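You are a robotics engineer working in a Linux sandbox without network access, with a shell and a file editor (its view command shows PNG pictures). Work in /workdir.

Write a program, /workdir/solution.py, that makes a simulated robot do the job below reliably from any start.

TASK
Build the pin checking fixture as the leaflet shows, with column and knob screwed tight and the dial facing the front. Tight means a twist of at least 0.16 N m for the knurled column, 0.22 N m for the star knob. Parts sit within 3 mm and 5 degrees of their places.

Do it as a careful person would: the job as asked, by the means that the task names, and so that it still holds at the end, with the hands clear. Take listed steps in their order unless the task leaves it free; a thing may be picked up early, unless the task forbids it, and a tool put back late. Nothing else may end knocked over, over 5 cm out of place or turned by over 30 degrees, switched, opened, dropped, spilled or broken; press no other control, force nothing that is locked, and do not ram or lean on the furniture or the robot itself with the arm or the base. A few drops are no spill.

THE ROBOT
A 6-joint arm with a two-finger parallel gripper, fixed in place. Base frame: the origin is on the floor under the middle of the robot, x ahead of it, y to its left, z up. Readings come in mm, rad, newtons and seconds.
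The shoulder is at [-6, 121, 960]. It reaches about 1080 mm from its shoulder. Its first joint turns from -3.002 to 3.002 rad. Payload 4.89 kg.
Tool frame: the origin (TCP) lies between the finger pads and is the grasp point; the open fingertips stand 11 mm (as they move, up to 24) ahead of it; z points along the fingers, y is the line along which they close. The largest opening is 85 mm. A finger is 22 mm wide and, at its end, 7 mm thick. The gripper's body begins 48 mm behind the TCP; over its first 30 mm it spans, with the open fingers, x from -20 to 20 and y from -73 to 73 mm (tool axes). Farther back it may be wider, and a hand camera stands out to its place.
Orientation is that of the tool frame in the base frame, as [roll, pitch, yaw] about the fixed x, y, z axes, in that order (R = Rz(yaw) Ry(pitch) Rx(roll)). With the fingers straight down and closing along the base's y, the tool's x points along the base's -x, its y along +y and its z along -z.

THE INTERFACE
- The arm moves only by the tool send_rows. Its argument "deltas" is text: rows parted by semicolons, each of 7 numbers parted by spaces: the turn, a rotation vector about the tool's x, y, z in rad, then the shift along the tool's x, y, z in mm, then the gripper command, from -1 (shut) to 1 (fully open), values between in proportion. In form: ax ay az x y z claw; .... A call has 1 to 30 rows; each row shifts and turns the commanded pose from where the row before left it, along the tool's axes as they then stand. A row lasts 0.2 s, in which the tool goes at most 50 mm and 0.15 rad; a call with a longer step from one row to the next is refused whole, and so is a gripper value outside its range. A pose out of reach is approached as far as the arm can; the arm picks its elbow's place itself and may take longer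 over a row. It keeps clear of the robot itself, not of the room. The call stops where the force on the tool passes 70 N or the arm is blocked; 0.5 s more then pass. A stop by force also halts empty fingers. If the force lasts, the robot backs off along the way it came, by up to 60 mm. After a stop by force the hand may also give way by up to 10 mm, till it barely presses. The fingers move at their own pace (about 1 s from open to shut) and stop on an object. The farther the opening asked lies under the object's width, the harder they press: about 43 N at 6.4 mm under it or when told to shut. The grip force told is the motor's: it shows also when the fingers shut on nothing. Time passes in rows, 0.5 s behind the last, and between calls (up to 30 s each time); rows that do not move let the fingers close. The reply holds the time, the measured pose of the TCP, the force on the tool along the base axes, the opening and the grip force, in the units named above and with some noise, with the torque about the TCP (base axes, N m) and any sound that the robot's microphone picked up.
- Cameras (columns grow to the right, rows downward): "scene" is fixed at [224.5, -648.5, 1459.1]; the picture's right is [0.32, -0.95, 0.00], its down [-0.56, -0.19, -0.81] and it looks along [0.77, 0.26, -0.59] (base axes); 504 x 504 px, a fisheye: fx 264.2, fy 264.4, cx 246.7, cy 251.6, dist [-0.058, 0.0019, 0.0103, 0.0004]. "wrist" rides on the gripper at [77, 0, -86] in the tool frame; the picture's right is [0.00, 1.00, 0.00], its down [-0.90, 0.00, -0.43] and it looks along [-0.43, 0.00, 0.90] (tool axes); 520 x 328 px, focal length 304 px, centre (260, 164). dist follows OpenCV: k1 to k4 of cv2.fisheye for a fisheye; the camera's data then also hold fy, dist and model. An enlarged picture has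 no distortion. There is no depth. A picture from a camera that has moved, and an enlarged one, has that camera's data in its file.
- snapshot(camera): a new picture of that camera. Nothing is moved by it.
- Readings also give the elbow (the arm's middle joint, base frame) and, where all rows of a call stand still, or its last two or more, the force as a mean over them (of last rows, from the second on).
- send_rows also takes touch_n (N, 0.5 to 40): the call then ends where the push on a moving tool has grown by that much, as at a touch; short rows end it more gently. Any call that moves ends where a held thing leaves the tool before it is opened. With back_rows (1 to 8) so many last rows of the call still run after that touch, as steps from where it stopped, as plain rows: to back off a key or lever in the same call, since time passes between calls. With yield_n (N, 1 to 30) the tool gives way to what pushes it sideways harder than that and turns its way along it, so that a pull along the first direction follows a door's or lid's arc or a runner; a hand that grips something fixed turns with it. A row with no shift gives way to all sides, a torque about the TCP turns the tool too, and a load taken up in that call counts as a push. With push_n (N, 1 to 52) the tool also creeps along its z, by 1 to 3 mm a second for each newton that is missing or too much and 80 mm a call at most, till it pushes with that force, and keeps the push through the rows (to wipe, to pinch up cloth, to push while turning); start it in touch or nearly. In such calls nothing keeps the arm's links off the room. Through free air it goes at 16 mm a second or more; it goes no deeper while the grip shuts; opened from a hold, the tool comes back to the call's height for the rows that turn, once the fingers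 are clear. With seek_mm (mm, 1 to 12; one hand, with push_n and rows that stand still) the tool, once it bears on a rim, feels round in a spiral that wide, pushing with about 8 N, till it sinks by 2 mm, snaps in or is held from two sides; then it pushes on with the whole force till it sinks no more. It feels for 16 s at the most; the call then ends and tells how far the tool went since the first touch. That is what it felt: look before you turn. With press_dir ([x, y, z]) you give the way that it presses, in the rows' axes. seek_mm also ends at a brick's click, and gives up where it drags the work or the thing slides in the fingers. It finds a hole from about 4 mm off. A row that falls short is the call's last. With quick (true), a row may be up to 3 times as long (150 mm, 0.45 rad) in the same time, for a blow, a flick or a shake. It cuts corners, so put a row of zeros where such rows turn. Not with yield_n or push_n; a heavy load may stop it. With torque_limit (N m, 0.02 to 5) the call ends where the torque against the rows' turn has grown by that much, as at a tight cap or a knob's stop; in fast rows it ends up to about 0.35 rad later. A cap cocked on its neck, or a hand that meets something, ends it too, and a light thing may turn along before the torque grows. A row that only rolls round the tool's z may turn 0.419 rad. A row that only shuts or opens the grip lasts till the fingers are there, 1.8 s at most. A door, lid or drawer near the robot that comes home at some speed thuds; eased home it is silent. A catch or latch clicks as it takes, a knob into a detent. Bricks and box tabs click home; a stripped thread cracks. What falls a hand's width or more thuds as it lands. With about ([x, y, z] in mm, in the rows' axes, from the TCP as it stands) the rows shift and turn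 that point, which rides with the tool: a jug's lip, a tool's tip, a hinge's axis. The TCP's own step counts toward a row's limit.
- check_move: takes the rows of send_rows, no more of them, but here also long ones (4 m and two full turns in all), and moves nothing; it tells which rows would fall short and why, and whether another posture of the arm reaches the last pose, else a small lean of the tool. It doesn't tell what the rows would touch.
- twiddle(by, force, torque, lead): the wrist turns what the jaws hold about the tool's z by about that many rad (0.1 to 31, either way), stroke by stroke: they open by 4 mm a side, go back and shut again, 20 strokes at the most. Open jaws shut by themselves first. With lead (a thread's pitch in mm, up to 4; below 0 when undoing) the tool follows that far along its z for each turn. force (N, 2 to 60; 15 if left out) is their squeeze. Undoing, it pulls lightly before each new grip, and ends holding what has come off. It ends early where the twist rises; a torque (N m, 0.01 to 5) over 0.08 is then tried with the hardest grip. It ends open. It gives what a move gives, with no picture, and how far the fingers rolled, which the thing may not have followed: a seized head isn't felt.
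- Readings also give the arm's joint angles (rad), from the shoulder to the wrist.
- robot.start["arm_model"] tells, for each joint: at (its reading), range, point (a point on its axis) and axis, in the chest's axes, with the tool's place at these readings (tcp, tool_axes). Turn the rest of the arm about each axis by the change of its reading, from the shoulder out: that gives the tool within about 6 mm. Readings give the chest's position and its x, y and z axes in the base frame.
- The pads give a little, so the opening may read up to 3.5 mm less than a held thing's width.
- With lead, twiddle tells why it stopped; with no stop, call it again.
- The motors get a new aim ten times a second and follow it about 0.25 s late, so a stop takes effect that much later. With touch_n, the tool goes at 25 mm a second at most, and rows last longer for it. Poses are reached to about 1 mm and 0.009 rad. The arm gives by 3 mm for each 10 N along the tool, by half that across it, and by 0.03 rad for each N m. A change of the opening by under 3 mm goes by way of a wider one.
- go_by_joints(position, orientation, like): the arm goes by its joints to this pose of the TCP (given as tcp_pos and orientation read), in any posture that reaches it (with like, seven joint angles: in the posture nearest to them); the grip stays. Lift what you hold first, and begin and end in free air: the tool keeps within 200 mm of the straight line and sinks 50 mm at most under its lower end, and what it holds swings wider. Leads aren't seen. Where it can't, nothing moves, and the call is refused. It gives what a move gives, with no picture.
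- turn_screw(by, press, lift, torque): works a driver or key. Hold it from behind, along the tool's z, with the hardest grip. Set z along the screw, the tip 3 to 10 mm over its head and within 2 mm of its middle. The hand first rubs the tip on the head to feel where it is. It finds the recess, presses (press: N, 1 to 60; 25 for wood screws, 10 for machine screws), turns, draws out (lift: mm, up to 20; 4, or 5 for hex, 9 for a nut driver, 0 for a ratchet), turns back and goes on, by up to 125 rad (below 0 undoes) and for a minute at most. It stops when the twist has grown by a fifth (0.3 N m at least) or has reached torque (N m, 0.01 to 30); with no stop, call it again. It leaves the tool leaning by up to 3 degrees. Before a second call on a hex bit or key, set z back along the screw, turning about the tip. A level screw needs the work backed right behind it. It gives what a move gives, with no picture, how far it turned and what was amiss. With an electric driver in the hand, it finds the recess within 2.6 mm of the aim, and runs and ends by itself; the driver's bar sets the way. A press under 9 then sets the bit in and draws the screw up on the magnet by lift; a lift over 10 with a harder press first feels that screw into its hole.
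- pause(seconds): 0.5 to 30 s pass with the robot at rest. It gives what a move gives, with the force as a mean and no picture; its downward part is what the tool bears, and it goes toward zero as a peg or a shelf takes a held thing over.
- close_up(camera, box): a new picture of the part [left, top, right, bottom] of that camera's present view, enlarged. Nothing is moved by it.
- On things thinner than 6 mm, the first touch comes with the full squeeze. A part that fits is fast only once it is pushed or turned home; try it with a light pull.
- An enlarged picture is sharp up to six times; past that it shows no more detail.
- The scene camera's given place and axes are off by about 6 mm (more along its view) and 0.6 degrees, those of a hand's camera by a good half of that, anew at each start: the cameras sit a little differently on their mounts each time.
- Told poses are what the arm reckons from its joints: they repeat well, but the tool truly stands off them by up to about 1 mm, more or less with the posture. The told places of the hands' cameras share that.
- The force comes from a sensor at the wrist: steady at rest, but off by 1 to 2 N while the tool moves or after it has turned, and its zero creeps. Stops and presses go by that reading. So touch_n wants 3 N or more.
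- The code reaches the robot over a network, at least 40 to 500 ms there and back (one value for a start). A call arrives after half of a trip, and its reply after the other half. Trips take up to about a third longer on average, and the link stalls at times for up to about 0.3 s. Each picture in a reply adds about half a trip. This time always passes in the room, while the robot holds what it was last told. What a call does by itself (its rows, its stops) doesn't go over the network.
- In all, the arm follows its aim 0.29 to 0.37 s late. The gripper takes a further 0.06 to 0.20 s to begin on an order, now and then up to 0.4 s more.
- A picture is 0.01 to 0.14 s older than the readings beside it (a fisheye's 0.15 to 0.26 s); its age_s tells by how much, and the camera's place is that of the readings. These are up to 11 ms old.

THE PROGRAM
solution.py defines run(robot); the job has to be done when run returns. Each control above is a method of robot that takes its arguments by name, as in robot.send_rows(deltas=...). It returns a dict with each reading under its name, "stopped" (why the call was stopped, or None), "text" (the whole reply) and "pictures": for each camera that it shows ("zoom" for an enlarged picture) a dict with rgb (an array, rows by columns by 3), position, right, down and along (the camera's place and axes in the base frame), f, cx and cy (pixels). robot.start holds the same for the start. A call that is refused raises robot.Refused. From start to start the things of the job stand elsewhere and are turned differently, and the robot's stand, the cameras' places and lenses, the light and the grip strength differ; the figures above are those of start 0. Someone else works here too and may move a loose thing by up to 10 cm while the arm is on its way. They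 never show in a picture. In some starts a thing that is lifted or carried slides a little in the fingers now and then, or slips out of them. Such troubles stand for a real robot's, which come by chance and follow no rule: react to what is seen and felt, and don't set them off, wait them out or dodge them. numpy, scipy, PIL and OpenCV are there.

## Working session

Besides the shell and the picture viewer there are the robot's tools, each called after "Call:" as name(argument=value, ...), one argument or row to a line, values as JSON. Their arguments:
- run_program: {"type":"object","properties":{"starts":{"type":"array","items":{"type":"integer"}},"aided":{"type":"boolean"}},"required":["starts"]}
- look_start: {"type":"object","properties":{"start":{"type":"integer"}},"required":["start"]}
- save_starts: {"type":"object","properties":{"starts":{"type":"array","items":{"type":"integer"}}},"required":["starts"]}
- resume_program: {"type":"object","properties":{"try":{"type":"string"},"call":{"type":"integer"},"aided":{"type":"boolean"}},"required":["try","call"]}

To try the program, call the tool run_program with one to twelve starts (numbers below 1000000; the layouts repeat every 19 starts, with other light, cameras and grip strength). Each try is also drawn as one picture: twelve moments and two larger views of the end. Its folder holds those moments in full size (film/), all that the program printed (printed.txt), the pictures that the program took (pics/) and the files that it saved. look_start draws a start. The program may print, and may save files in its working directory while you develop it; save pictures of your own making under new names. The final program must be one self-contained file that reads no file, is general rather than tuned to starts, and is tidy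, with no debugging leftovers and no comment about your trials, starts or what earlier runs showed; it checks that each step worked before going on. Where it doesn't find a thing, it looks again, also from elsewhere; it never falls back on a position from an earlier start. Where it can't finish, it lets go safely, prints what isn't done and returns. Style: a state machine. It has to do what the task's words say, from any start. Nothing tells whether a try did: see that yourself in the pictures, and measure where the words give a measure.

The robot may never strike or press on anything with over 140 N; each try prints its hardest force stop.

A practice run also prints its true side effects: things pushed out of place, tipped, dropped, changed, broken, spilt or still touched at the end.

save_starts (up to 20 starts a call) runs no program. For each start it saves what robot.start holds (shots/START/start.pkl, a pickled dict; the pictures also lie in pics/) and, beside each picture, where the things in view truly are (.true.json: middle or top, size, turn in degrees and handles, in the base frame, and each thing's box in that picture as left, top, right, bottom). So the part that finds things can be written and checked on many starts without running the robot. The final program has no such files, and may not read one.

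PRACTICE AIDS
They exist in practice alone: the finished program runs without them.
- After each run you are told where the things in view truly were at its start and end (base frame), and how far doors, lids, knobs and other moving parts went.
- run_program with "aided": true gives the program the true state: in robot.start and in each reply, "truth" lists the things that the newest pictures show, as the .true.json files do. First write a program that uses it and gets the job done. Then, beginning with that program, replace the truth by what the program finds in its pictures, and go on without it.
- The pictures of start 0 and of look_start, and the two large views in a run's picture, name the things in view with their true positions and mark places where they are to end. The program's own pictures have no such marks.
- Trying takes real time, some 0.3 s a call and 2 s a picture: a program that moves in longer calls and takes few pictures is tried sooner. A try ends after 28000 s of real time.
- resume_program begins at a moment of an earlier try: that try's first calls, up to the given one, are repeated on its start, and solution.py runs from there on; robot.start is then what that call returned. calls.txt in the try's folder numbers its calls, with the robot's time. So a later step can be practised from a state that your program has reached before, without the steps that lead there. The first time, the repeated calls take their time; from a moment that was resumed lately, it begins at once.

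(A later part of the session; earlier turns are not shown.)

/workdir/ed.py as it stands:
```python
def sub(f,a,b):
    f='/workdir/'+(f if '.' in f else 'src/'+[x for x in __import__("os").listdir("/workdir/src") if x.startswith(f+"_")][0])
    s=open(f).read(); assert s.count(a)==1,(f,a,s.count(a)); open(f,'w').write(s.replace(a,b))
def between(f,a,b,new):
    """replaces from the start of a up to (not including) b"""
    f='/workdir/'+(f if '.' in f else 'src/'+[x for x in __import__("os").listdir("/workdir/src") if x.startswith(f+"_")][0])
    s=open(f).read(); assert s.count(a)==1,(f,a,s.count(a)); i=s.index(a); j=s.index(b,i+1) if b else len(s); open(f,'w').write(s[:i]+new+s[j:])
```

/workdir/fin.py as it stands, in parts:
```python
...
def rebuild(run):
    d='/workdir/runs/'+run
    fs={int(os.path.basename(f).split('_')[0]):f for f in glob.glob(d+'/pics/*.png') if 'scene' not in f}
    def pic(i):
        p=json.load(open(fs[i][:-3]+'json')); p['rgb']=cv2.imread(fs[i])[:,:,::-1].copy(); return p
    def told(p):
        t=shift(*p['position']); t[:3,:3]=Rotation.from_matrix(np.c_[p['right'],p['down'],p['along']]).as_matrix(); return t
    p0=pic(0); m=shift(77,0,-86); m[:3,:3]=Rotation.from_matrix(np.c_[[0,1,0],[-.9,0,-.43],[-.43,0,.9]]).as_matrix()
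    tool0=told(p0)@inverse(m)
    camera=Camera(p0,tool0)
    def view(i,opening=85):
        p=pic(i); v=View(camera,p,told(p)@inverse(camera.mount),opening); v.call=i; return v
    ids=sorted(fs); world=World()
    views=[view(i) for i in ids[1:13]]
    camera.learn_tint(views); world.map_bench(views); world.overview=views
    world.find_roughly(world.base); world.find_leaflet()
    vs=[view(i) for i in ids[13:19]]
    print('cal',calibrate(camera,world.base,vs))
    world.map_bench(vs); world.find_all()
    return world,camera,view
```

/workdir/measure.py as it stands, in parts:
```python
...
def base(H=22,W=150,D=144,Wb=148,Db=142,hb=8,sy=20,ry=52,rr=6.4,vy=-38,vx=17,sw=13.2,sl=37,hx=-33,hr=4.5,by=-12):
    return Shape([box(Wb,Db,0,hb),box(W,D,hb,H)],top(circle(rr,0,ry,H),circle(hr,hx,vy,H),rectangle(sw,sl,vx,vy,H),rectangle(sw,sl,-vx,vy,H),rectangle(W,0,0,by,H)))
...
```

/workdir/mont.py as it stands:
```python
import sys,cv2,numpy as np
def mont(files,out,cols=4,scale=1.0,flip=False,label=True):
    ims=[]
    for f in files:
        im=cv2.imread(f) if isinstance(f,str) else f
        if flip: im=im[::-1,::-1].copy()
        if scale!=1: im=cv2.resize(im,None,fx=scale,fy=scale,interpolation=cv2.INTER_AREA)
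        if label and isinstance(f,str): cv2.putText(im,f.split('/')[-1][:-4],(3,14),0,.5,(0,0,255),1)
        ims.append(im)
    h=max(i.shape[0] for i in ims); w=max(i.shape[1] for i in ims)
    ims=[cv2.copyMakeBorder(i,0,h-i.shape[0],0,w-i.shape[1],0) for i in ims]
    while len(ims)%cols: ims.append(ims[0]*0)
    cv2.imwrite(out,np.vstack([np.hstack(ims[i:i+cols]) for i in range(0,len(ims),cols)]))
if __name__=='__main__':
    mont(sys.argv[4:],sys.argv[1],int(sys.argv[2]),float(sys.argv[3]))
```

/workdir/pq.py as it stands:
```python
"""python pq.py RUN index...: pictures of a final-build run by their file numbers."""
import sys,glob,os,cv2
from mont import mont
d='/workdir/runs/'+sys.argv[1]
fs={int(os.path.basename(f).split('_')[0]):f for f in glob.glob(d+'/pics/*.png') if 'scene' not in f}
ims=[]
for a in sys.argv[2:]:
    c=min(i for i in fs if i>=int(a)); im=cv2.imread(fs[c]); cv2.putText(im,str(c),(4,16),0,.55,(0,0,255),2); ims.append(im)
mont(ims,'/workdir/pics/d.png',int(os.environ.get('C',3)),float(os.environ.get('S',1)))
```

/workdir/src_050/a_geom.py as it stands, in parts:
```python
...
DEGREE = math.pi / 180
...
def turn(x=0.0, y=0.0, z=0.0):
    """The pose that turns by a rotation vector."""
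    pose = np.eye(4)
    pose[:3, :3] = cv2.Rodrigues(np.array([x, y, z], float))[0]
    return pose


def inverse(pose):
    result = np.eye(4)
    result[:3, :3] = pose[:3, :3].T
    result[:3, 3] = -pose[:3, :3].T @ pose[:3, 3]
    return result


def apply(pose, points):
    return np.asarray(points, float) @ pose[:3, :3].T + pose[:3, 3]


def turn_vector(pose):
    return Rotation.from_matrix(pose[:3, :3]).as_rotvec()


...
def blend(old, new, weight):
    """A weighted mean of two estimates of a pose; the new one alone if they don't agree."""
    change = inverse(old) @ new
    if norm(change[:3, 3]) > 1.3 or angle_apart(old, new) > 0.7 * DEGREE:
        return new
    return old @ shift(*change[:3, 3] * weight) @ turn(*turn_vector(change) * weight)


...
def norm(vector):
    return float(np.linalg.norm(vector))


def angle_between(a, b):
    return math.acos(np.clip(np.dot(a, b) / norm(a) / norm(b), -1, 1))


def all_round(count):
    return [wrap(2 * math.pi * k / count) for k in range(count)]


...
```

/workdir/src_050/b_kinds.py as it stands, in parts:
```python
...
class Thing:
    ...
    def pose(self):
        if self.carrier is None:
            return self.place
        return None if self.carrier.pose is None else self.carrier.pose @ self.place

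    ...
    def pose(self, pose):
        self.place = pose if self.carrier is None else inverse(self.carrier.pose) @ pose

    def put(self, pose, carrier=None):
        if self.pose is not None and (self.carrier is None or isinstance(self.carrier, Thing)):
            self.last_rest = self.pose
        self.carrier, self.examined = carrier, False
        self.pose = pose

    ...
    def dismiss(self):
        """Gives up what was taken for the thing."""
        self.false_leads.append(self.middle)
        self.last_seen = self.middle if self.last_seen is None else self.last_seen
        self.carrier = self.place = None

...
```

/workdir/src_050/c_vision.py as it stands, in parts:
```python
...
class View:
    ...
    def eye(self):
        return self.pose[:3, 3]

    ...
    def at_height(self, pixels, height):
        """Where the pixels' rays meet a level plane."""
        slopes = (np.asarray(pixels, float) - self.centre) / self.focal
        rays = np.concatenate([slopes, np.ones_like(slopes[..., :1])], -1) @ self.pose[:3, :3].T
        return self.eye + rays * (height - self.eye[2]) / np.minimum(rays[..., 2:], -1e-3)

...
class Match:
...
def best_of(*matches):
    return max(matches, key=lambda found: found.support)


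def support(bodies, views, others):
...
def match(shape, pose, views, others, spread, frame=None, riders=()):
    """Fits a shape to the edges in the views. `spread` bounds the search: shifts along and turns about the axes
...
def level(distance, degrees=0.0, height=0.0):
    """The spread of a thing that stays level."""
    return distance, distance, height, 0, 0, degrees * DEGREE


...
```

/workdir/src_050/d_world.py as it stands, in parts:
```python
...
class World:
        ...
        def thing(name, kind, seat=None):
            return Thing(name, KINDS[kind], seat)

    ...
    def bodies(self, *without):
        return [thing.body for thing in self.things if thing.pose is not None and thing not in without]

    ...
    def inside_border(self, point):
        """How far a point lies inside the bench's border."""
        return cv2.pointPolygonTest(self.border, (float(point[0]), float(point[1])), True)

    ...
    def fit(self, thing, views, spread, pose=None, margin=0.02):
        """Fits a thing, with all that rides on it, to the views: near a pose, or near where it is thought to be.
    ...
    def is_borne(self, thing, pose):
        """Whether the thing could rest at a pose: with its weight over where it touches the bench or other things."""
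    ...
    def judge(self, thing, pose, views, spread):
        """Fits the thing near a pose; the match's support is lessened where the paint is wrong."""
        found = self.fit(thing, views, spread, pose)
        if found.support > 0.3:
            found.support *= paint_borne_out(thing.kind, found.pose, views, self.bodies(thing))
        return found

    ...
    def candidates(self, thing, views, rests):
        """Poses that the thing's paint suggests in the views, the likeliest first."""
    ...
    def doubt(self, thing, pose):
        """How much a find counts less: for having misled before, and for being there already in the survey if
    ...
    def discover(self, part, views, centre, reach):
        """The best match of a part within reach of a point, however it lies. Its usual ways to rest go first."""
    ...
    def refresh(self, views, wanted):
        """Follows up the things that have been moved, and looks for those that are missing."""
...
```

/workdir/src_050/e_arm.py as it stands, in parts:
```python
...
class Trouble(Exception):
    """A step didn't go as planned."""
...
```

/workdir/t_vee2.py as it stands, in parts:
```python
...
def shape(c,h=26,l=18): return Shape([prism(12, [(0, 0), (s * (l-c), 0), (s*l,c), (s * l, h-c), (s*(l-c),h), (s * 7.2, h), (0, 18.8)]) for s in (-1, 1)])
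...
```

View /workdir/pics/d.png

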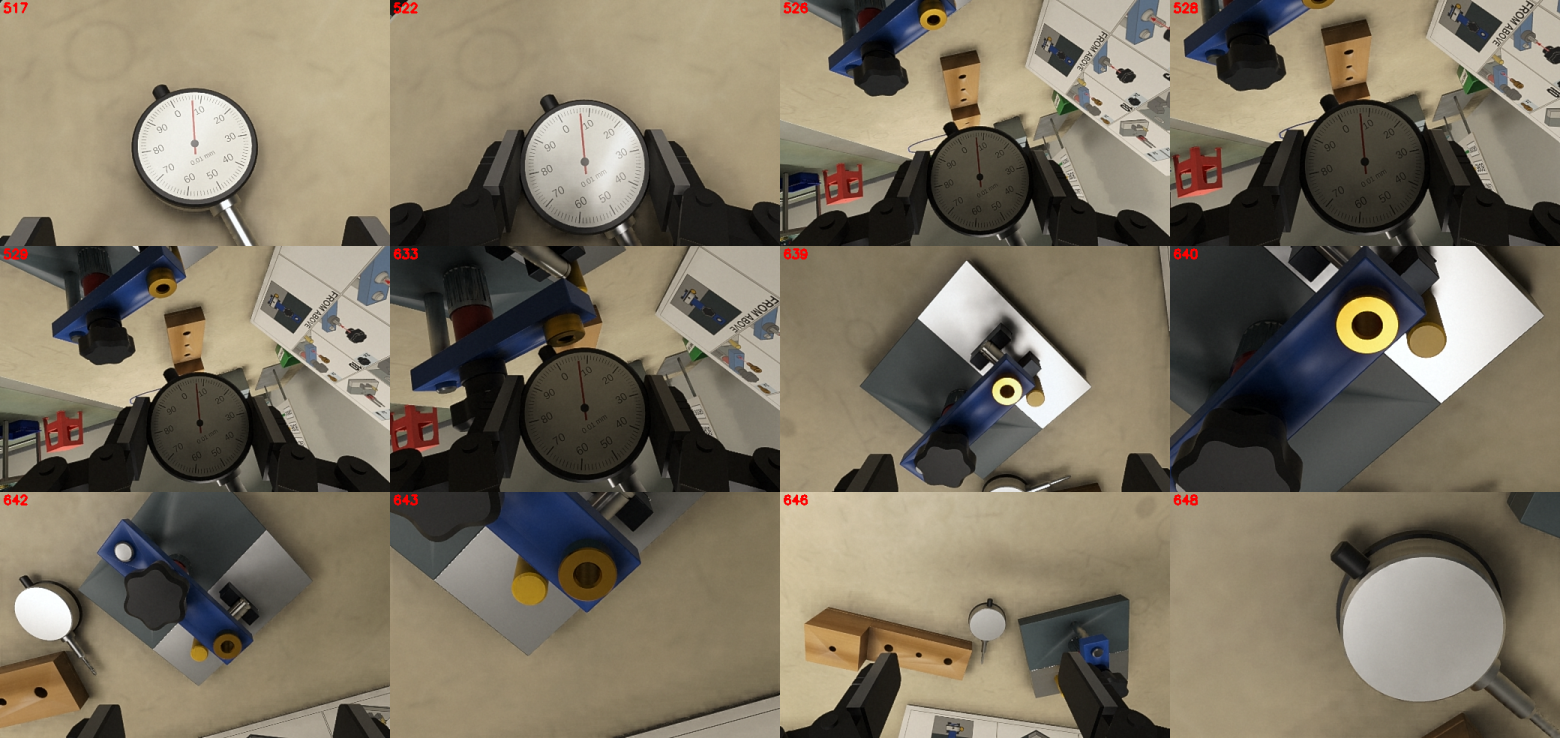

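```bash
cd /workdir && S=0.75 C=4 python pq.py 050_start406 492 494 496 501 504 513 515 517 && cat > t406.py <<'EOF'
from fin import *
world,camera,view=rebuild('050_start406')
dial=world.named['dial gauge']
def say(tag,p): print(tag, None if p is None else (p[:3,3].round(1), 'stem heading %.0f'%math.degrees(math.atan2(-p[1,2],-p[0,2]))))
say('survey',dial.pose)
for a in range(0,360,30):
    f=world.judge(dial,dial.pose@turn(y=a*DEGREE),world.overview,level(4+dial.kind.shape.radius/7,9)); say('  %d %.2f %.2f'%(a,f.support,f.seen),f.pose)
world.refresh([view(492)],dial); say('locate',dial.pose)
vs=[view(494),view(496)]
f=world.fit(dial,vs,level(4,10,1.5)); say('aim %.2f %.2f'%(f.support,f.seen),f.pose)
vs=[view(515),view(517)]
world.refresh([view(513)],dial); say('locate',dial.pose)
f=world.fit(dial,vs,level(4,10,1.5)); say('aim %.2f %.2f'%(f.support,f.seen),f.pose)
EOF
OMP_NUM_THREADS=1 timeout 500 python t406.py; sed -n 435,480p runs/050_start406/calls.txt | tr '\n' ';'
```

```text
cal 0.9664105772972107
survey (array([ 827.5, -115.9,  750. ]), 'stem heading 74')
  0 0.95 0.78 (array([ 827.5, -115.9,  750. ]), 'stem heading 74')
  30 0.74 0.72 (array([ 827.5, -115.9,  750. ]), 'stem heading 46')
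  60 0.78 0.71 (array([ 827.5, -115.9,  750. ]), 'stem heading 9')
  90 0.86 0.71 (array([ 827.5, -115.9,  750. ]), 'stem heading -16')
  120 0.86 0.73 (array([ 827.5, -115.9,  750. ]), 'stem heading -48')
  150 0.80 0.78 (array([ 827.5, -115.9,  750. ]), 'stem heading -73')
  180 0.94 0.65 (array([ 827.5, -115.9,  750. ]), 'stem heading -111')
  210 0.94 0.60 (array([ 827.5, -115.9,  750. ]), 'stem heading -138')
  240 0.93 0.59 (array([ 827.5, -115.9,  750. ]), 'stem heading -165')
  270 0.95 0.60 (array([ 827.5, -115.9,  750. ]), 'stem heading 164')
  300 0.95 0.61 (array([ 827.5, -115.9,  750. ]), 'stem heading 135')
  330 0.91 0.61 (array([ 827.5, -115.9,  750. ]), 'stem heading 116')
locate (array([ 827.6, -116.2,  750. ]), 'stem heading 75')
aim 0.93 0.85 (array([ 827.3, -116.2,  750.2]), 'stem heading 75')
locate (array([ 827.6, -116.2,  750. ]), 'stem heading 75')
aim 0.00 0.00 (array([ 827.6, -116.2,  750. ]), 'stem heading 75')
435 1170.4 s send_rows;436 1171.8 s send_rows;437 1172.1 s close_up;438 1172.6 s close_up;439 1176.3 s send_rows;440 1176.7 s close_up;441 1177.1 s close_up;442 1181.6 s send_rows;443 1181.9 s snapshot;444 1186.8 s send_rows;445 1187.1 s close_up;446 1190.8 s send_rows;447 1191.2 s close_up;448 1193.8 s send_rows;449 1195.4 s send_rows;450 1199.8 s send_rows;451 1201.8 s send_rows;452 1202.1 s close_up;453 1204.9 s send_rows;454 1210.9 s send_rows;455 1211.2 s close_up;456 1216.9 s send_rows;457 1219.8 s send_rows;458 1221.8 s send_rows;459 1223.6 s send_rows;460 1225.6 s send_rows;461 1227.4 s send_rows;462 1231.2 s send_rows;463 1231.5 s snapshot;464 1236.1 s send_rows;465 1236.5 s close_up;466 1240.6 s send_rows;467 1241.0 s close_up;468 1243.5 s send_rows;469 1245.2 s send_rows;470 1249.3 s send_rows;471 1251.5 s send_rows;472 1251.8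 s close_up;473 1254.6 s send_rows;474 1261.7 s send_rows;475 1263.3 s send_rows;476 1263.6 s snapshot;477 1265.9 s send_rows;478 1266.2 s close_up;479 1267.8 s snapshot;480 1270.1 s send_rows;
```

View /workdir/pics/d.png

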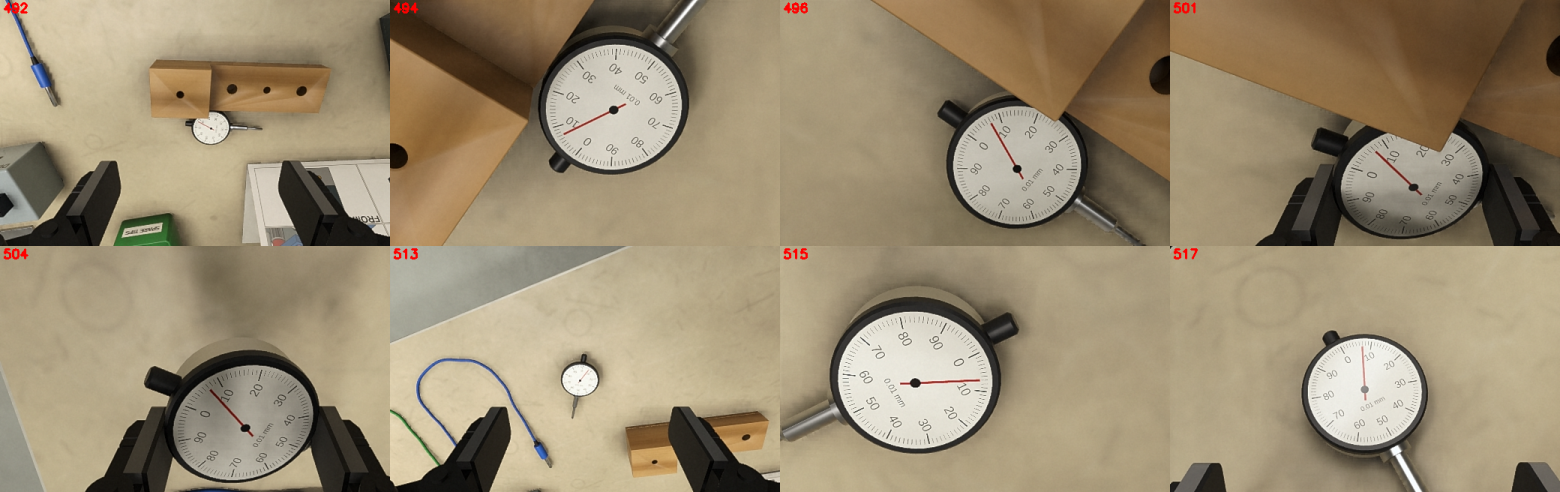

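```bash
cd /workdir && python - <<'EOF'
from ed import sub
sub('d','''        if thing.last_rest is not None and norm(middle - apply(thing.last_rest, shape.middle)) > shape.radius:
            doubt += np.clip(support([(shape, pose)], self.overview, [])[0] - 0.35, 0, 0.3)
        return doubt
''','''        if thing.last_rest is not None:
            before = apply(thing.last_rest, shape.middle)
            apart = [view for view in self.overview
                     if angle_between(middle - view.eye, before - view.eye) > shape.radius / norm(middle - view.eye)]
            doubt += np.clip(support([(shape, pose)], apart, [])[0] - 0.35, 0, 0.3)
        return doubt
''')
sub('d','''        """How much a find counts less: for having misled before, and for being there already in the survey if
        the thing was elsewhere then.''','''        """How much a find counts less: for having misled before, and for being there already in views of the survey
        that show the thing elsewhere.''')
sub('d','''    def find(self, thing, views):
''','''    def stem_shown(self, part, pose, views, degrees=2):
        """How much of a round part's stem the views bear out, within some degrees of a pose; and in which pose."""
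        stem, body = part.kind.stem
        found = match(stem, pose, views, self.bodies(part) + [(body, pose)], (0.3, 0.3, 0.3, 0.02, degrees * DEGREE, 0), pose)
        return Match(pose @ turn(y=turn_vector(inverse(pose) @ found.pose)[1]), found.support * found.seen, found.seen)

    def find(self, thing, views):
''')
EOF
grep -n "def angle_between" -A4 src/a_geom.py
cat > tst.py <<'EOF'
from fin import *
run=sys.argv[1]
world,camera,view=rebuild(run)
dial=world.named['dial gauge']
fs=sorted((int(os.path.basename(f).split('_')[0]),'wrist' in f) for f in glob.glob('/workdir/runs/'+run+'/pics/*.png') if 'scene' not in f)
# the last wrist picture followed by three zooms and two wrist pictures
cands=[k for k in range(20,len(fs)-6) if [w for _,w in fs[k:k+7]]==[True,False,False,False,True,False,True]]
k=cands[-1]
for p in world.parts[:-1]: p.put(world.base.pose@p.seat,world.base)
world.refresh([view(fs[k][0])],dial)
if dial.pose is None: print(run,'no dial'); sys.exit()
vs=[view(fs[k+1][0]),view(fs[k+2][0])]
f=world.fit(dial,vs,level(4,10,1.5))
import time; t=time.time()
r=[world.stem_shown(dial,f.pose@turn(y=a),vs,6) for a in all_round(36)]
print(run,fs[k][0],'aim %.2f'%f.support,'stem %.2f (seen %.2f)'%(world.stem_shown(dial,f.pose,vs).support,r[0].seen),'others max %.2f at %d'%(max(x.support for x in r[2:-1]),10*(2+np.argmax([x.support for x in r[2:-1]]))),'%.1fs'%(time.time()-t))
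EOF
nproc; for s in 402 403 404 405 407 408 409 410 411 412; do echo 050_start$s; done | OMP_NUM_THREADS=1 xargs -P 6 -n1 timeout 400 python tst.py 2>&1 | grep -v '^cal'
```

```text
74:def angle_between(a, b):
75-    return math.acos(np.clip(np.dot(a, b) / norm(a) / norm(b), -1, 1))
76-
77-
78-def all_round(count):
2
050_start404 499 aim 0.89 stem 0.63 (seen 0.76) others max 0.11 at 180 4.1s
050_start408 532 aim 0.92 stem 0.68 (seen 0.76) others max 0.14 at 180 4.9s
050_start402 485 aim 0.87 stem 0.69 (seen 0.80) others max 0.15 at 190 4.6s
050_start407 520 aim 0.85 stem 0.69 (seen 0.79) others max 0.12 at 180 4.4s
050_start403 444 aim 0.92 stem 0.63 (seen 0.75) others max 0.16 at 180 4.6s
050_start405 451 aim 0.93 stem 0.70 (seen 0.79) others max 0.13 at 190 3.7s
050_start410 517 aim 0.83 stem 0.65 (seen 0.77) others max 0.17 at 180 2.7s
050_start411 631 aim 0.83 stem 0.63 (seen 0.77) others max 0.17 at 20 2.5s
050_start412 565 aim 0.92 stem 0.66 (seen 0.78) others max 0.14 at 180 1.4s
050_start409 479 aim 0.94 stem 0.66 (seen 0.77) others max 0.16 at 190 1.8s
```

```bash
cd /workdir && python - <<'EOF'
from ed import sub
sub('d','''    def stem_shown(self, part, pose, views, degrees=2):
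        """How much of a round part's stem the views bear out, within some degrees of a pose; and in which pose."""
        stem, body = part.kind.stem
        found = match(stem, pose, views, self.bodies(part) + [(body, pose)], (0.3, 0.3, 0.3, 0.02, degrees * DEGREE, 0), pose)
        return Match(pose @ turn(y=turn_vector(inverse(pose) @ found.pose)[1]), found.support * found.seen, found.seen)
''','''    def fit_stem(self, part, pose, views):
        """Fits the stem alone of a round part, near a pose. Only what the views show of it counts as support."""
        stem, body = part.kind.stem
        found = match(stem, pose, views, self.bodies(part) + [(body, pose)], (0.3, 0.3, 0.3, 0.02, 6 * DEGREE, 0), pose)
        return Match(pose @ turn(y=turn_vector(inverse(pose) @ found.pose)[1]), found.support * found.seen, found.seen)

    def turn_to_stem(self, part, pose, views):
        """The pose of a round part, turned to where its stem is seen."""
        finds = [self.fit_stem(part, pose @ turn(y=angle), views) for angle in all_round(36)]
        best = best_of(*finds)
        return best.pose if best.support > max(finds[0].support + 0.1, 0.25) else pose
''')
sub('g','''            raise Trouble('it is not where it was seen')
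        part.put(found.pose, world.base if''','''            raise Trouble('it is not where it was seen')
        if part.kind.stem:
            found.pose = world.turn_to_stem(part, found.pose, views)
        part.put(found.pose, world.base if''')
sub('g','''        if not part.examined and not (clear and found.support > 0.7):
            return self.examine
''','''        stem_in_doubt = part.kind.stem and self.world.fit_stem(part, found.pose, views).support < 0.4
        if not part.examined and (stem_in_doubt or not clear or found.support < 0.7):
            return self.examine
''')
EOF
cat > t406.py <<'EOF'
from fin import *
world,camera,view=rebuild('050_start406')
dial=world.named['dial gauge']
def say(tag,p): print(tag, None if p is None else (p[:3,3].round(1), 'stem heading %.0f'%math.degrees(math.atan2(-p[1,2],-p[0,2]))))
for p in world.parts[:-1]: p.put(world.base.pose@p.seat,world.base)
vs=[view(494),view(496)]
for a in (0,180,200):
    f=world.fit(dial,vs,level(4,10,1.5),dial.pose@turn(y=a*DEGREE)); say('aim %d %.2f stem %.2f'%(a,f.support,world.fit_stem(dial,f.pose,vs).support),f.pose); say('   turned',world.turn_to_stem(dial,f.pose,vs))
dial.pose=None
world.find(dial,[view(513)]); say('found',dial.pose)
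vs=[view(515),view(517)]
for a in (0,180,200):
    f=world.fit(dial,vs,level(4,10,1.5),dial.pose@turn(y=a*DEGREE)); say('aim %d %.2f stem %.2f'%(a,f.support,world.fit_stem(dial,f.pose,vs).support),f.pose); say('   turned',world.turn_to_stem(dial,f.pose,vs))
vs=[view(653),view(655),view(657)]
dial.pose=None
f=world.discover(dial,vs,vs[1].at_height(vs[1].centre,750),100); say('examine %.2f stem %.2f'%(f.support,world.fit_stem(dial,f.pose,vs).support),f.pose)
for a in (0,90,180): say('   turned',world.turn_to_stem(dial,f.pose@turn(y=a*DEGREE),vs))
EOF
(OMP_NUM_THREADS=1 timeout 500 python t406.py > o406.txt 2>&1 &) ; OMP_NUM_THREADS=1 timeout 500 python t413.py | head -12; sleep 12; cat o406.txt
```

```text
cal 0.9778964519500732
40 bush [702.1 -28.9 740. ] last_rest None
78 bush [702.1 -28.9 740. ] last_rest None
115 bush [702.1 -28.9 740. ] last_rest None
150 bush [702.1 -28.9 740. ] last_rest None
185 bush [702.1 -28.9 740. ] last_rest None
255 bush None last_rest [702.1 -28.9 740. ]
288 bush None last_rest [702.1 -28.9 740. ]
323 bush [702.6 -30.3 740. ] last_rest [702.1 -28.9 740. ]
fit z 0.8496837615966797 1.0 [694.9 -28.4 754.4] doubt 0.0 radius 14.534441853748634
discover 0.8044022536277771 1.0 [694.87705149 -28.35841661 754.43531575]
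overview support true (0.9909909963607788, np.float64(1.0)) at last rest (1.0, np.float64(1.0))
```

```bash
cd /workdir && sleep 20; cat o406.txt; cat build.sh
```

```text
#!/bin/bash
# ./build.sh [dev]
cd /workdir
if [ "$1" = dev ]; then cat src/[a-y]_*.py z_dev.py > solution.py; else cat src/[a-y]_*.py | grep -v 'self\.trace(' > solution.py; fi
python -c "import ast;ast.parse(open('solution.py').read())"
```

```bash
cd /workdir && cat o406.txt; ls runs/050_start412/pics | grep png | sed -n 20,75p | tr '\n' ' '; S=0.5 C=6 python pq.py 050_start412 $(ls runs/050_start412/pics | grep png | sed -n 21,62p | cut -d_ -f1)
```

```text
cal 0.9664105772972107
aim 0 0.93 stem 0.53 (array([ 827.3, -116.2,  750.2]), 'stem heading 75')
   turned (array([ 827.3, -116.2,  750.2]), 'stem heading 75')
aim 180 0.76 stem 0.15 (array([ 827.3, -116.2,  750.2]), 'stem heading -105')
   turned (array([ 827.3, -116.2,  750.2]), 'stem heading 75')
aim 200 0.85 stem 0.03 (array([ 827.3, -116.2,  750.2]), 'stem heading -131')
   turned (array([ 827.3, -116.2,  750.2]), 'stem heading 75')
found (array([ 602.3, -208.9,  750. ]), 'stem heading -31')
aim 0 0.93 stem 0.34 (array([ 601.9, -208.8,  750.3]), 'stem heading -31')
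   turned (array([ 601.9, -208.8,  750.3]), 'stem heading -31')
aim 180 0.79 stem 0.15 (array([ 601.9, -208.8,  750.3]), 'stem heading 149')
   turned (array([ 601.9, -208.8,  750.3]), 'stem heading -31')
aim 200 0.75 stem 0.05 (array([ 601.9, -208.8,  750.3]), 'stem heading 129')
   turned (array([ 601.9, -208.8,  750.3]), 'stem heading -31')
examine 0.85 stem 0.73 (array([727.7,  61.7, 750. ]), 'stem heading -1')
   turned (array([727.7,  61.7, 750. ]), 'stem heading -1')
   turned (array([727.7,  61.7, 750. ]), 'stem heading -1')
   turned (array([727.7,  61.7, 750. ]), 'stem heading -1')
040_zoom.png 043_wrist.png 046_zoom.png 049_zoom.png 052_zoom.png 054_zoom.png 057_zoom.png 064_wrist.png 066_wrist.png 069_wrist.png 072_wrist.png 074_wrist.png 077_zoom.png 079_zoom.png 082_zoom.png 090_wrist.png 092_wrist.png 094_wrist.png 098_wrist.png 101_zoom.png 103_zoom.png 105_zoom.png 112_wrist.png 115_wrist.png 117_wrist.png 120_wrist.png 122_wrist.png 125_zoom.png 127_zoom.png 129_zoom.png 136_wrist.png 138_zoom.png 141_zoom.png 143_zoom.png 149_wrist.png 151_zoom.png 153_zoom.png 155_zoom.png 161_wrist.png 163_wrist.png 167_wrist.png 169_wrist.png 171_wrist.png 174_wrist.png 176_wrist.png 178_zoom.png 180_zoom.png 182_zoom.png 185_zoom.png 187_zoom.png 192_zoom.png 195_wrist.png 197_zoom.png 198_wrist.png 203_zoom.png 209_zoom.png 
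```

View /workdir/pics/d.png

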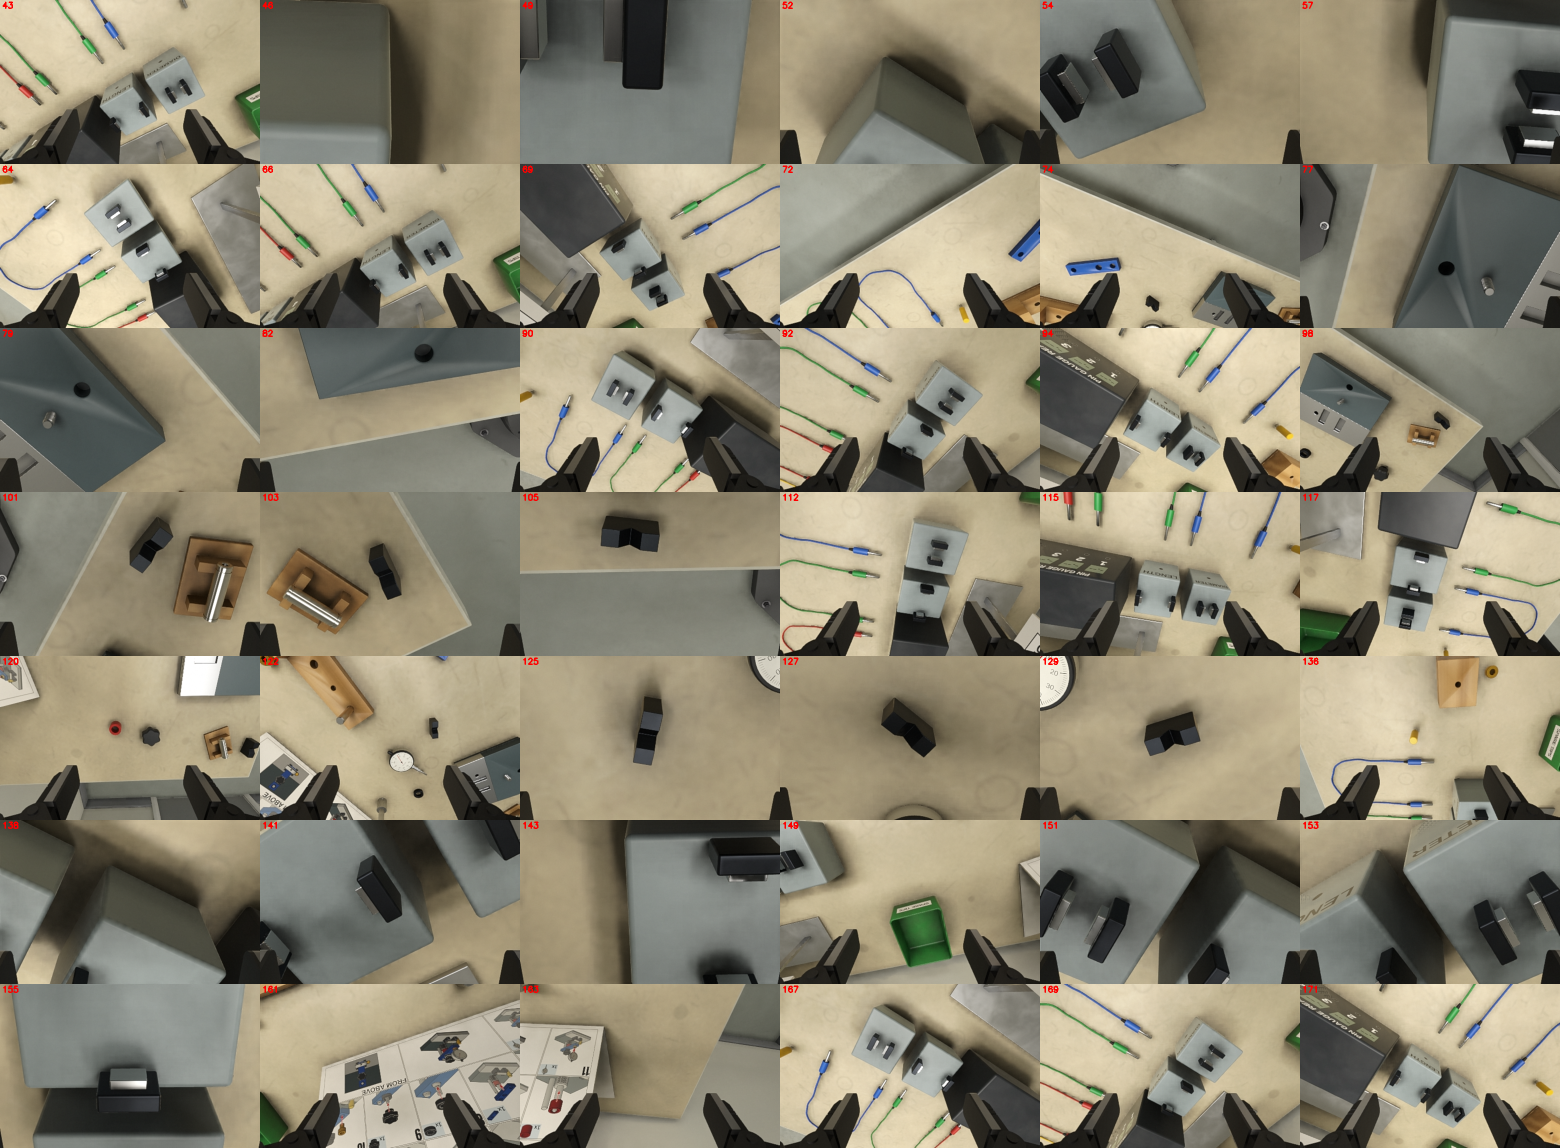

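```bash
cd /workdir && cat > t412.py <<'EOF'
from fin import *
world,camera,view=rebuild('050_start412')
L,R=world.parts[:2]
def p(x): return None if x is None else x[:3,3].round(1)
print('survey',p(L.pose),p(R.pose))
for t in (L,R): print(' support', world.judge(t,t.pose,world.overview,level(4,5)).support)
for v in world.overview:
    print(v.call,[q[:3,3].round(0).tolist() for q in world.candidates(L,[v],L.kind.rests[:1])][:8])
world.refresh([view(43)],L); print('locate',p(L.pose),'last_rest',p(L.last_rest), 'R',p(R.pose))
L.dismiss()
for ids in ((101,103,105),(125,127,129),(178,180,182)):
    vs=[view(i) for i in ids]; c=vs[1].at_height(vs[1].centre,753)
    f=world.discover(L,vs,c,45); print(ids,'%.2f'%f.support,p(f.pose),'doubt',f.pose is not None and world.doubt(L,f.pose), 'border',world.inside_border(c))
    if f.pose is not None:
        g=world.judge(L,f.pose,world.overview,level(4,5)); print('   in survey %.2f seen %.2f'%(g.support,g.seen), world.is_borne(L,g.pose))
EOF
OMP_NUM_THREADS=1 timeout 300 python t412.py
```

```text
cal 0.9665717482566833
survey [559.4 169.8 740. ] [ 721.9 -441.7  740. ]
 support 0.9929078221321106
 support 0.9599999785423279
4 []
5 [[461.0, 361.0, 764.0], [465.0, 374.0, 748.0], [466.0, 380.0, 740.0], [465.0, 372.0, 748.0], [462.0, 362.0, 764.0], [466.0, 378.0, 740.0], [462.0, 359.0, 764.0], [561.0, 171.0, 740.0]]
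8 [[560.0, 171.0, 740.0], [560.0, 171.0, 740.0], [560.0, 171.0, 740.0], [560.0, 171.0, 740.0], [433.0, 357.0, 740.0], [433.0, 357.0, 740.0], [432.0, 358.0, 748.0], [432.0, 358.0, 748.0]]
9 [[397.0, 548.0, 740.0], [397.0, 548.0, 740.0], [397.0, 548.0, 740.0], [397.0, 548.0, 740.0]]
11 [[559.0, 171.0, 740.0], [559.0, 171.0, 740.0], [559.0, 171.0, 740.0], [606.0, 509.0, 740.0], [606.0, 511.0, 740.0], [609.0, 505.0, 740.0], [607.0, 507.0, 740.0], [559.0, 171.0, 740.0]]
12 []
15 [[876.0, 235.0, 740.0], [876.0, 235.0, 740.0], [876.0, 235.0, 740.0], [1036.0, 40.0, 740.0], [1036.0, 40.0, 740.0], [876.0, 235.0, 740.0], [1036.0, 40.0, 740.0], [1036.0, 40.0, 740.0]]
16 []
19 [[921.0, 88.0, 740.0], [921.0, 89.0, 740.0], [920.0, 90.0, 740.0], [920.0, 91.0, 740.0], [752.0, -328.0, 740.0], [752.0, -328.0, 740.0], [752.0, -328.0, 740.0], [752.0, -328.0, 740.0]]
20 [[1036.0, 202.0, 740.0], [1036.0, 202.0, 740.0], [877.0, 264.0, 740.0], [1036.0, 202.0, 740.0], [877.0, 264.0, 740.0], [877.0, 264.0, 740.0], [1036.0, 202.0, 740.0], [877.0, 264.0, 740.0]]
22 [[726.0, -441.0, 740.0], [724.0, -442.0, 740.0], [721.0, -442.0, 740.0], [719.0, -442.0, 740.0], [811.0, -440.0, 740.0], [810.0, -440.0, 740.0], [810.0, -440.0, 740.0], [811.0, -440.0, 740.0]]
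23 [[561.0, 171.0, 740.0], [561.0, 171.0, 740.0], [561.0, 171.0, 740.0], [561.0, 171.0, 740.0]]
locate [559.4 169.8 740. ] last_rest None R [ 721.9 -441.7  740. ]
(101, 103, 105) 0.99 [395.  547.3 740. ] doubt 0.0 border 26.978240966796875
   in survey 1.00 seen 1.00 True
(125, 127, 129) 0.74 [559.4 170.4 740. ] doubt 0.15 border 196.444580078125
   in survey 0.99 seen 1.00 True
(178, 180, 182) 0.79 [559.2 170.3 740. ] doubt 0.15 border 270.1510009765625
   in survey 0.99 seen 1.00 True
```

```bash
cd /workdir && python - <<'EOF'
from ed import sub
sub('d','''        if thing.last_rest is not None:
            before = apply(thing.last_rest, shape.middle)
            apart = [view for view in self.overview
                     if angle_between(middle - view.eye, before - view.eye) > shape.radius / norm(middle - view.eye)]
            doubt += np.clip(support([(shape, pose)], apart, [])[0] - 0.35, 0, 0.3)
        return doubt
''','''        if thing.handled and norm(middle - apply(thing.last_rest, shape.middle)) > shape.radius:
            doubt += np.clip(support([(shape, pose)], self.overview, [])[0] - 0.35, 0, 0.3)
        return doubt
''')
sub('d','''and for being there already in views of the survey
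        that show the thing elsewhere.''','''and for being there already in the survey if
        the thing was picked up elsewhere.''')
sub('b','''    examined: bool = False      # whether it has been looked at from all round where it is
''','''    examined: bool = False      # whether it has been looked at from all round where it is
    handled: bool = False       # whether it has ever been in the fingers
''')
sub('g','''        part.place = blend(part.place, seen, 0.5)
''','''        part.place, part.handled = blend(part.place, seen, 0.5), True
''')
EOF
cat > t412.py <<'EOF'
from fin import *
world,camera,view=rebuild('050_start412')
L,R=world.parts[:2]
def p(x): return None if x is None else x[:3,3].round(1)
L.pose=None; R.pose=None
for ids in ((52,54,57),(77,79,82),(138,141,143),(151,153,155),(125,127,129)):
    vs=[view(i) for i in ids]
    A=sum(np.eye(3)-np.outer(d,d) for v in vs for d in [(v.at_height(v.size/2,750)-v.eye)/norm(v.at_height(v.size/2,750)-v.eye)])
    b=sum((np.eye(3)-np.outer(d,d))@v.eye for v in vs for d in [(v.at_height(v.size/2,750)-v.eye)/norm(v.at_height(v.size/2,750)-v.eye)])
    c=np.linalg.solve(A,b)
    f=world.discover(L,vs,c,45); print(ids,c.round(),'%.2f'%f.support,p(f.pose),flush=True)
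EOF
(OMP_NUM_THREADS=1 timeout 200 python t413.py > o413.txt 2>&1 &) ; OMP_NUM_THREADS=1 timeout 300 python t412.py; sed -n 9,11p o413.txt
```

```text
cal 0.9665717482566833
(52, 54, 57) [ 800. -347.  766.] 0.38 [ 777.4 -409.5  746. ]
(77, 79, 82) [409. 385. 790.] 0.24 [417.1 340.7 764. ]
(138, 141, 143) [ 790. -448.  766.] 0.28 [ 781.3 -450.3  766. ]
(151, 153, 155) [ 753. -412.  765.] 0.54 [ 726.8 -342.9  758. ]
(125, 127, 129) [561. 171. 765.] 0.89 [559.4 170.4 740. ]
323 bush [702.6 -30.3 740. ] last_rest [702.1 -28.9 740. ]
fit z 0.8496837615966797 1.0 [694.9 -28.4 754.4] doubt 0.0 radius 14.534441853748634
discover 0.8044022536277771 1.0 [694.87705149 -28.35841661 754.43531575]
```

```bash
cd /workdir && python - <<'EOF'
from ed import sub
sub('d','''        if thing.handled and norm(middle - apply(thing.last_rest, shape.middle)) > shape.radius:
            doubt += np.clip(support([(shape, pose)], self.overview, [])[0] - 0.35, 0, 0.3)
''','''        if thing.last_rest is not None and norm(middle - apply(thing.last_rest, shape.middle)) > shape.radius:
            doubt += np.clip(support([(shape, pose)], self.overview, [])[0] - 0.35, 0, 0.3 if thing.handled else 0.12)
''')
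sub('d','''        the thing was picked up elsewhere.''','''        the thing was elsewhere then, which is sure only once it has been gripped.
       ''')
EOF
grep -n "def doubt" -A5 src/d_world.py; ./build.sh; diff final_050.py solution.py; awk 'length>124' solution.py | head; OMP_NUM_THREADS=1 timeout 200 python t413.py | sed -n 10,11p
```

```text
203:    def doubt(self, thing, pose):
204-        """How much a find counts less: for having misled before, and for being there already in the survey if
205-        the thing was elsewhere then, which is sure only once it has been gripped.
206-        It doesn't count at all where a thing like it is known to be."""
207-        shape = thing.kind.shape
208-        middle = apply(pose, shape.middle)
333a334
>     handled: bool = False       # whether it has ever been in the fingers
1075c1076,1077
<         the thing was elsewhere then. It doesn't count at all where a thing like it is known to be."""
---
>         the thing was elsewhere then, which is sure only once it has been gripped.
>         It doesn't count at all where a thing like it is known to be."""
1083c1085
<             doubt += np.clip(support([(shape, pose)], self.overview, [])[0] - 0.35, 0, 0.3)
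---
>             doubt += np.clip(support([(shape, pose)], self.overview, [])[0] - 0.35, 0, 0.3 if thing.handled else 0.12)
1130a1133,1144
>     def fit_stem(self, part, pose, views):
>         """Fits the stem alone of a round part, near a pose. Only what the views show of it counts as support."""
>         stem, body = part.kind.stem
>         found = match(stem, pose, views, self.bodies(part) + [(body, pose)], (0.3, 0.3, 0.3, 0.02, 6 * DEGREE, 0), pose)
>         return Match(pose @ turn(y=turn_vector(inverse(pose) @ found.pose)[1]), found.support * found.seen, found.seen)
> 
>     def turn_to_stem(self, part, pose, views):
>         """The pose of a round part, turned to where its stem is seen."""
>         finds = [self.fit_stem(part, pose @ turn(y=angle), views) for angle in all_round(36)]
>         best = best_of(*finds)
>         return best.pose if best.support > max(finds[0].support + 0.1, 0.25) else pose
> 
1956a1971,1972
>         if part.kind.stem:
>             found.pose = world.turn_to_stem(part, found.pose, views)
2024c2040,2041
<         if not part.examined and not (clear and found.support > 0.7):
---
>         stem_in_doubt = part.kind.stem and self.world.fit_stem(part, found.pose, views).support < 0.4
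>         if not part.examined and (stem_in_doubt or not clear or found.support < 0.7):
2058c2075
<         part.place = blend(part.place, seen, 0.5)
---
>         part.place, part.handled = blend(part.place, seen, 0.5), True
fit z 0.8496837615966797 1.0 [694.9 -28.4 754.4] doubt 0.12 radius 14.534441853748634
discover 0.688506212234497 1.0 [694.86162336 -28.33451411 754.43191091]
```

```bash
cd /workdir && cp solution.py final_051.py && rm -rf src_051 && cp -r src src_051
```

```text
(no output)
```

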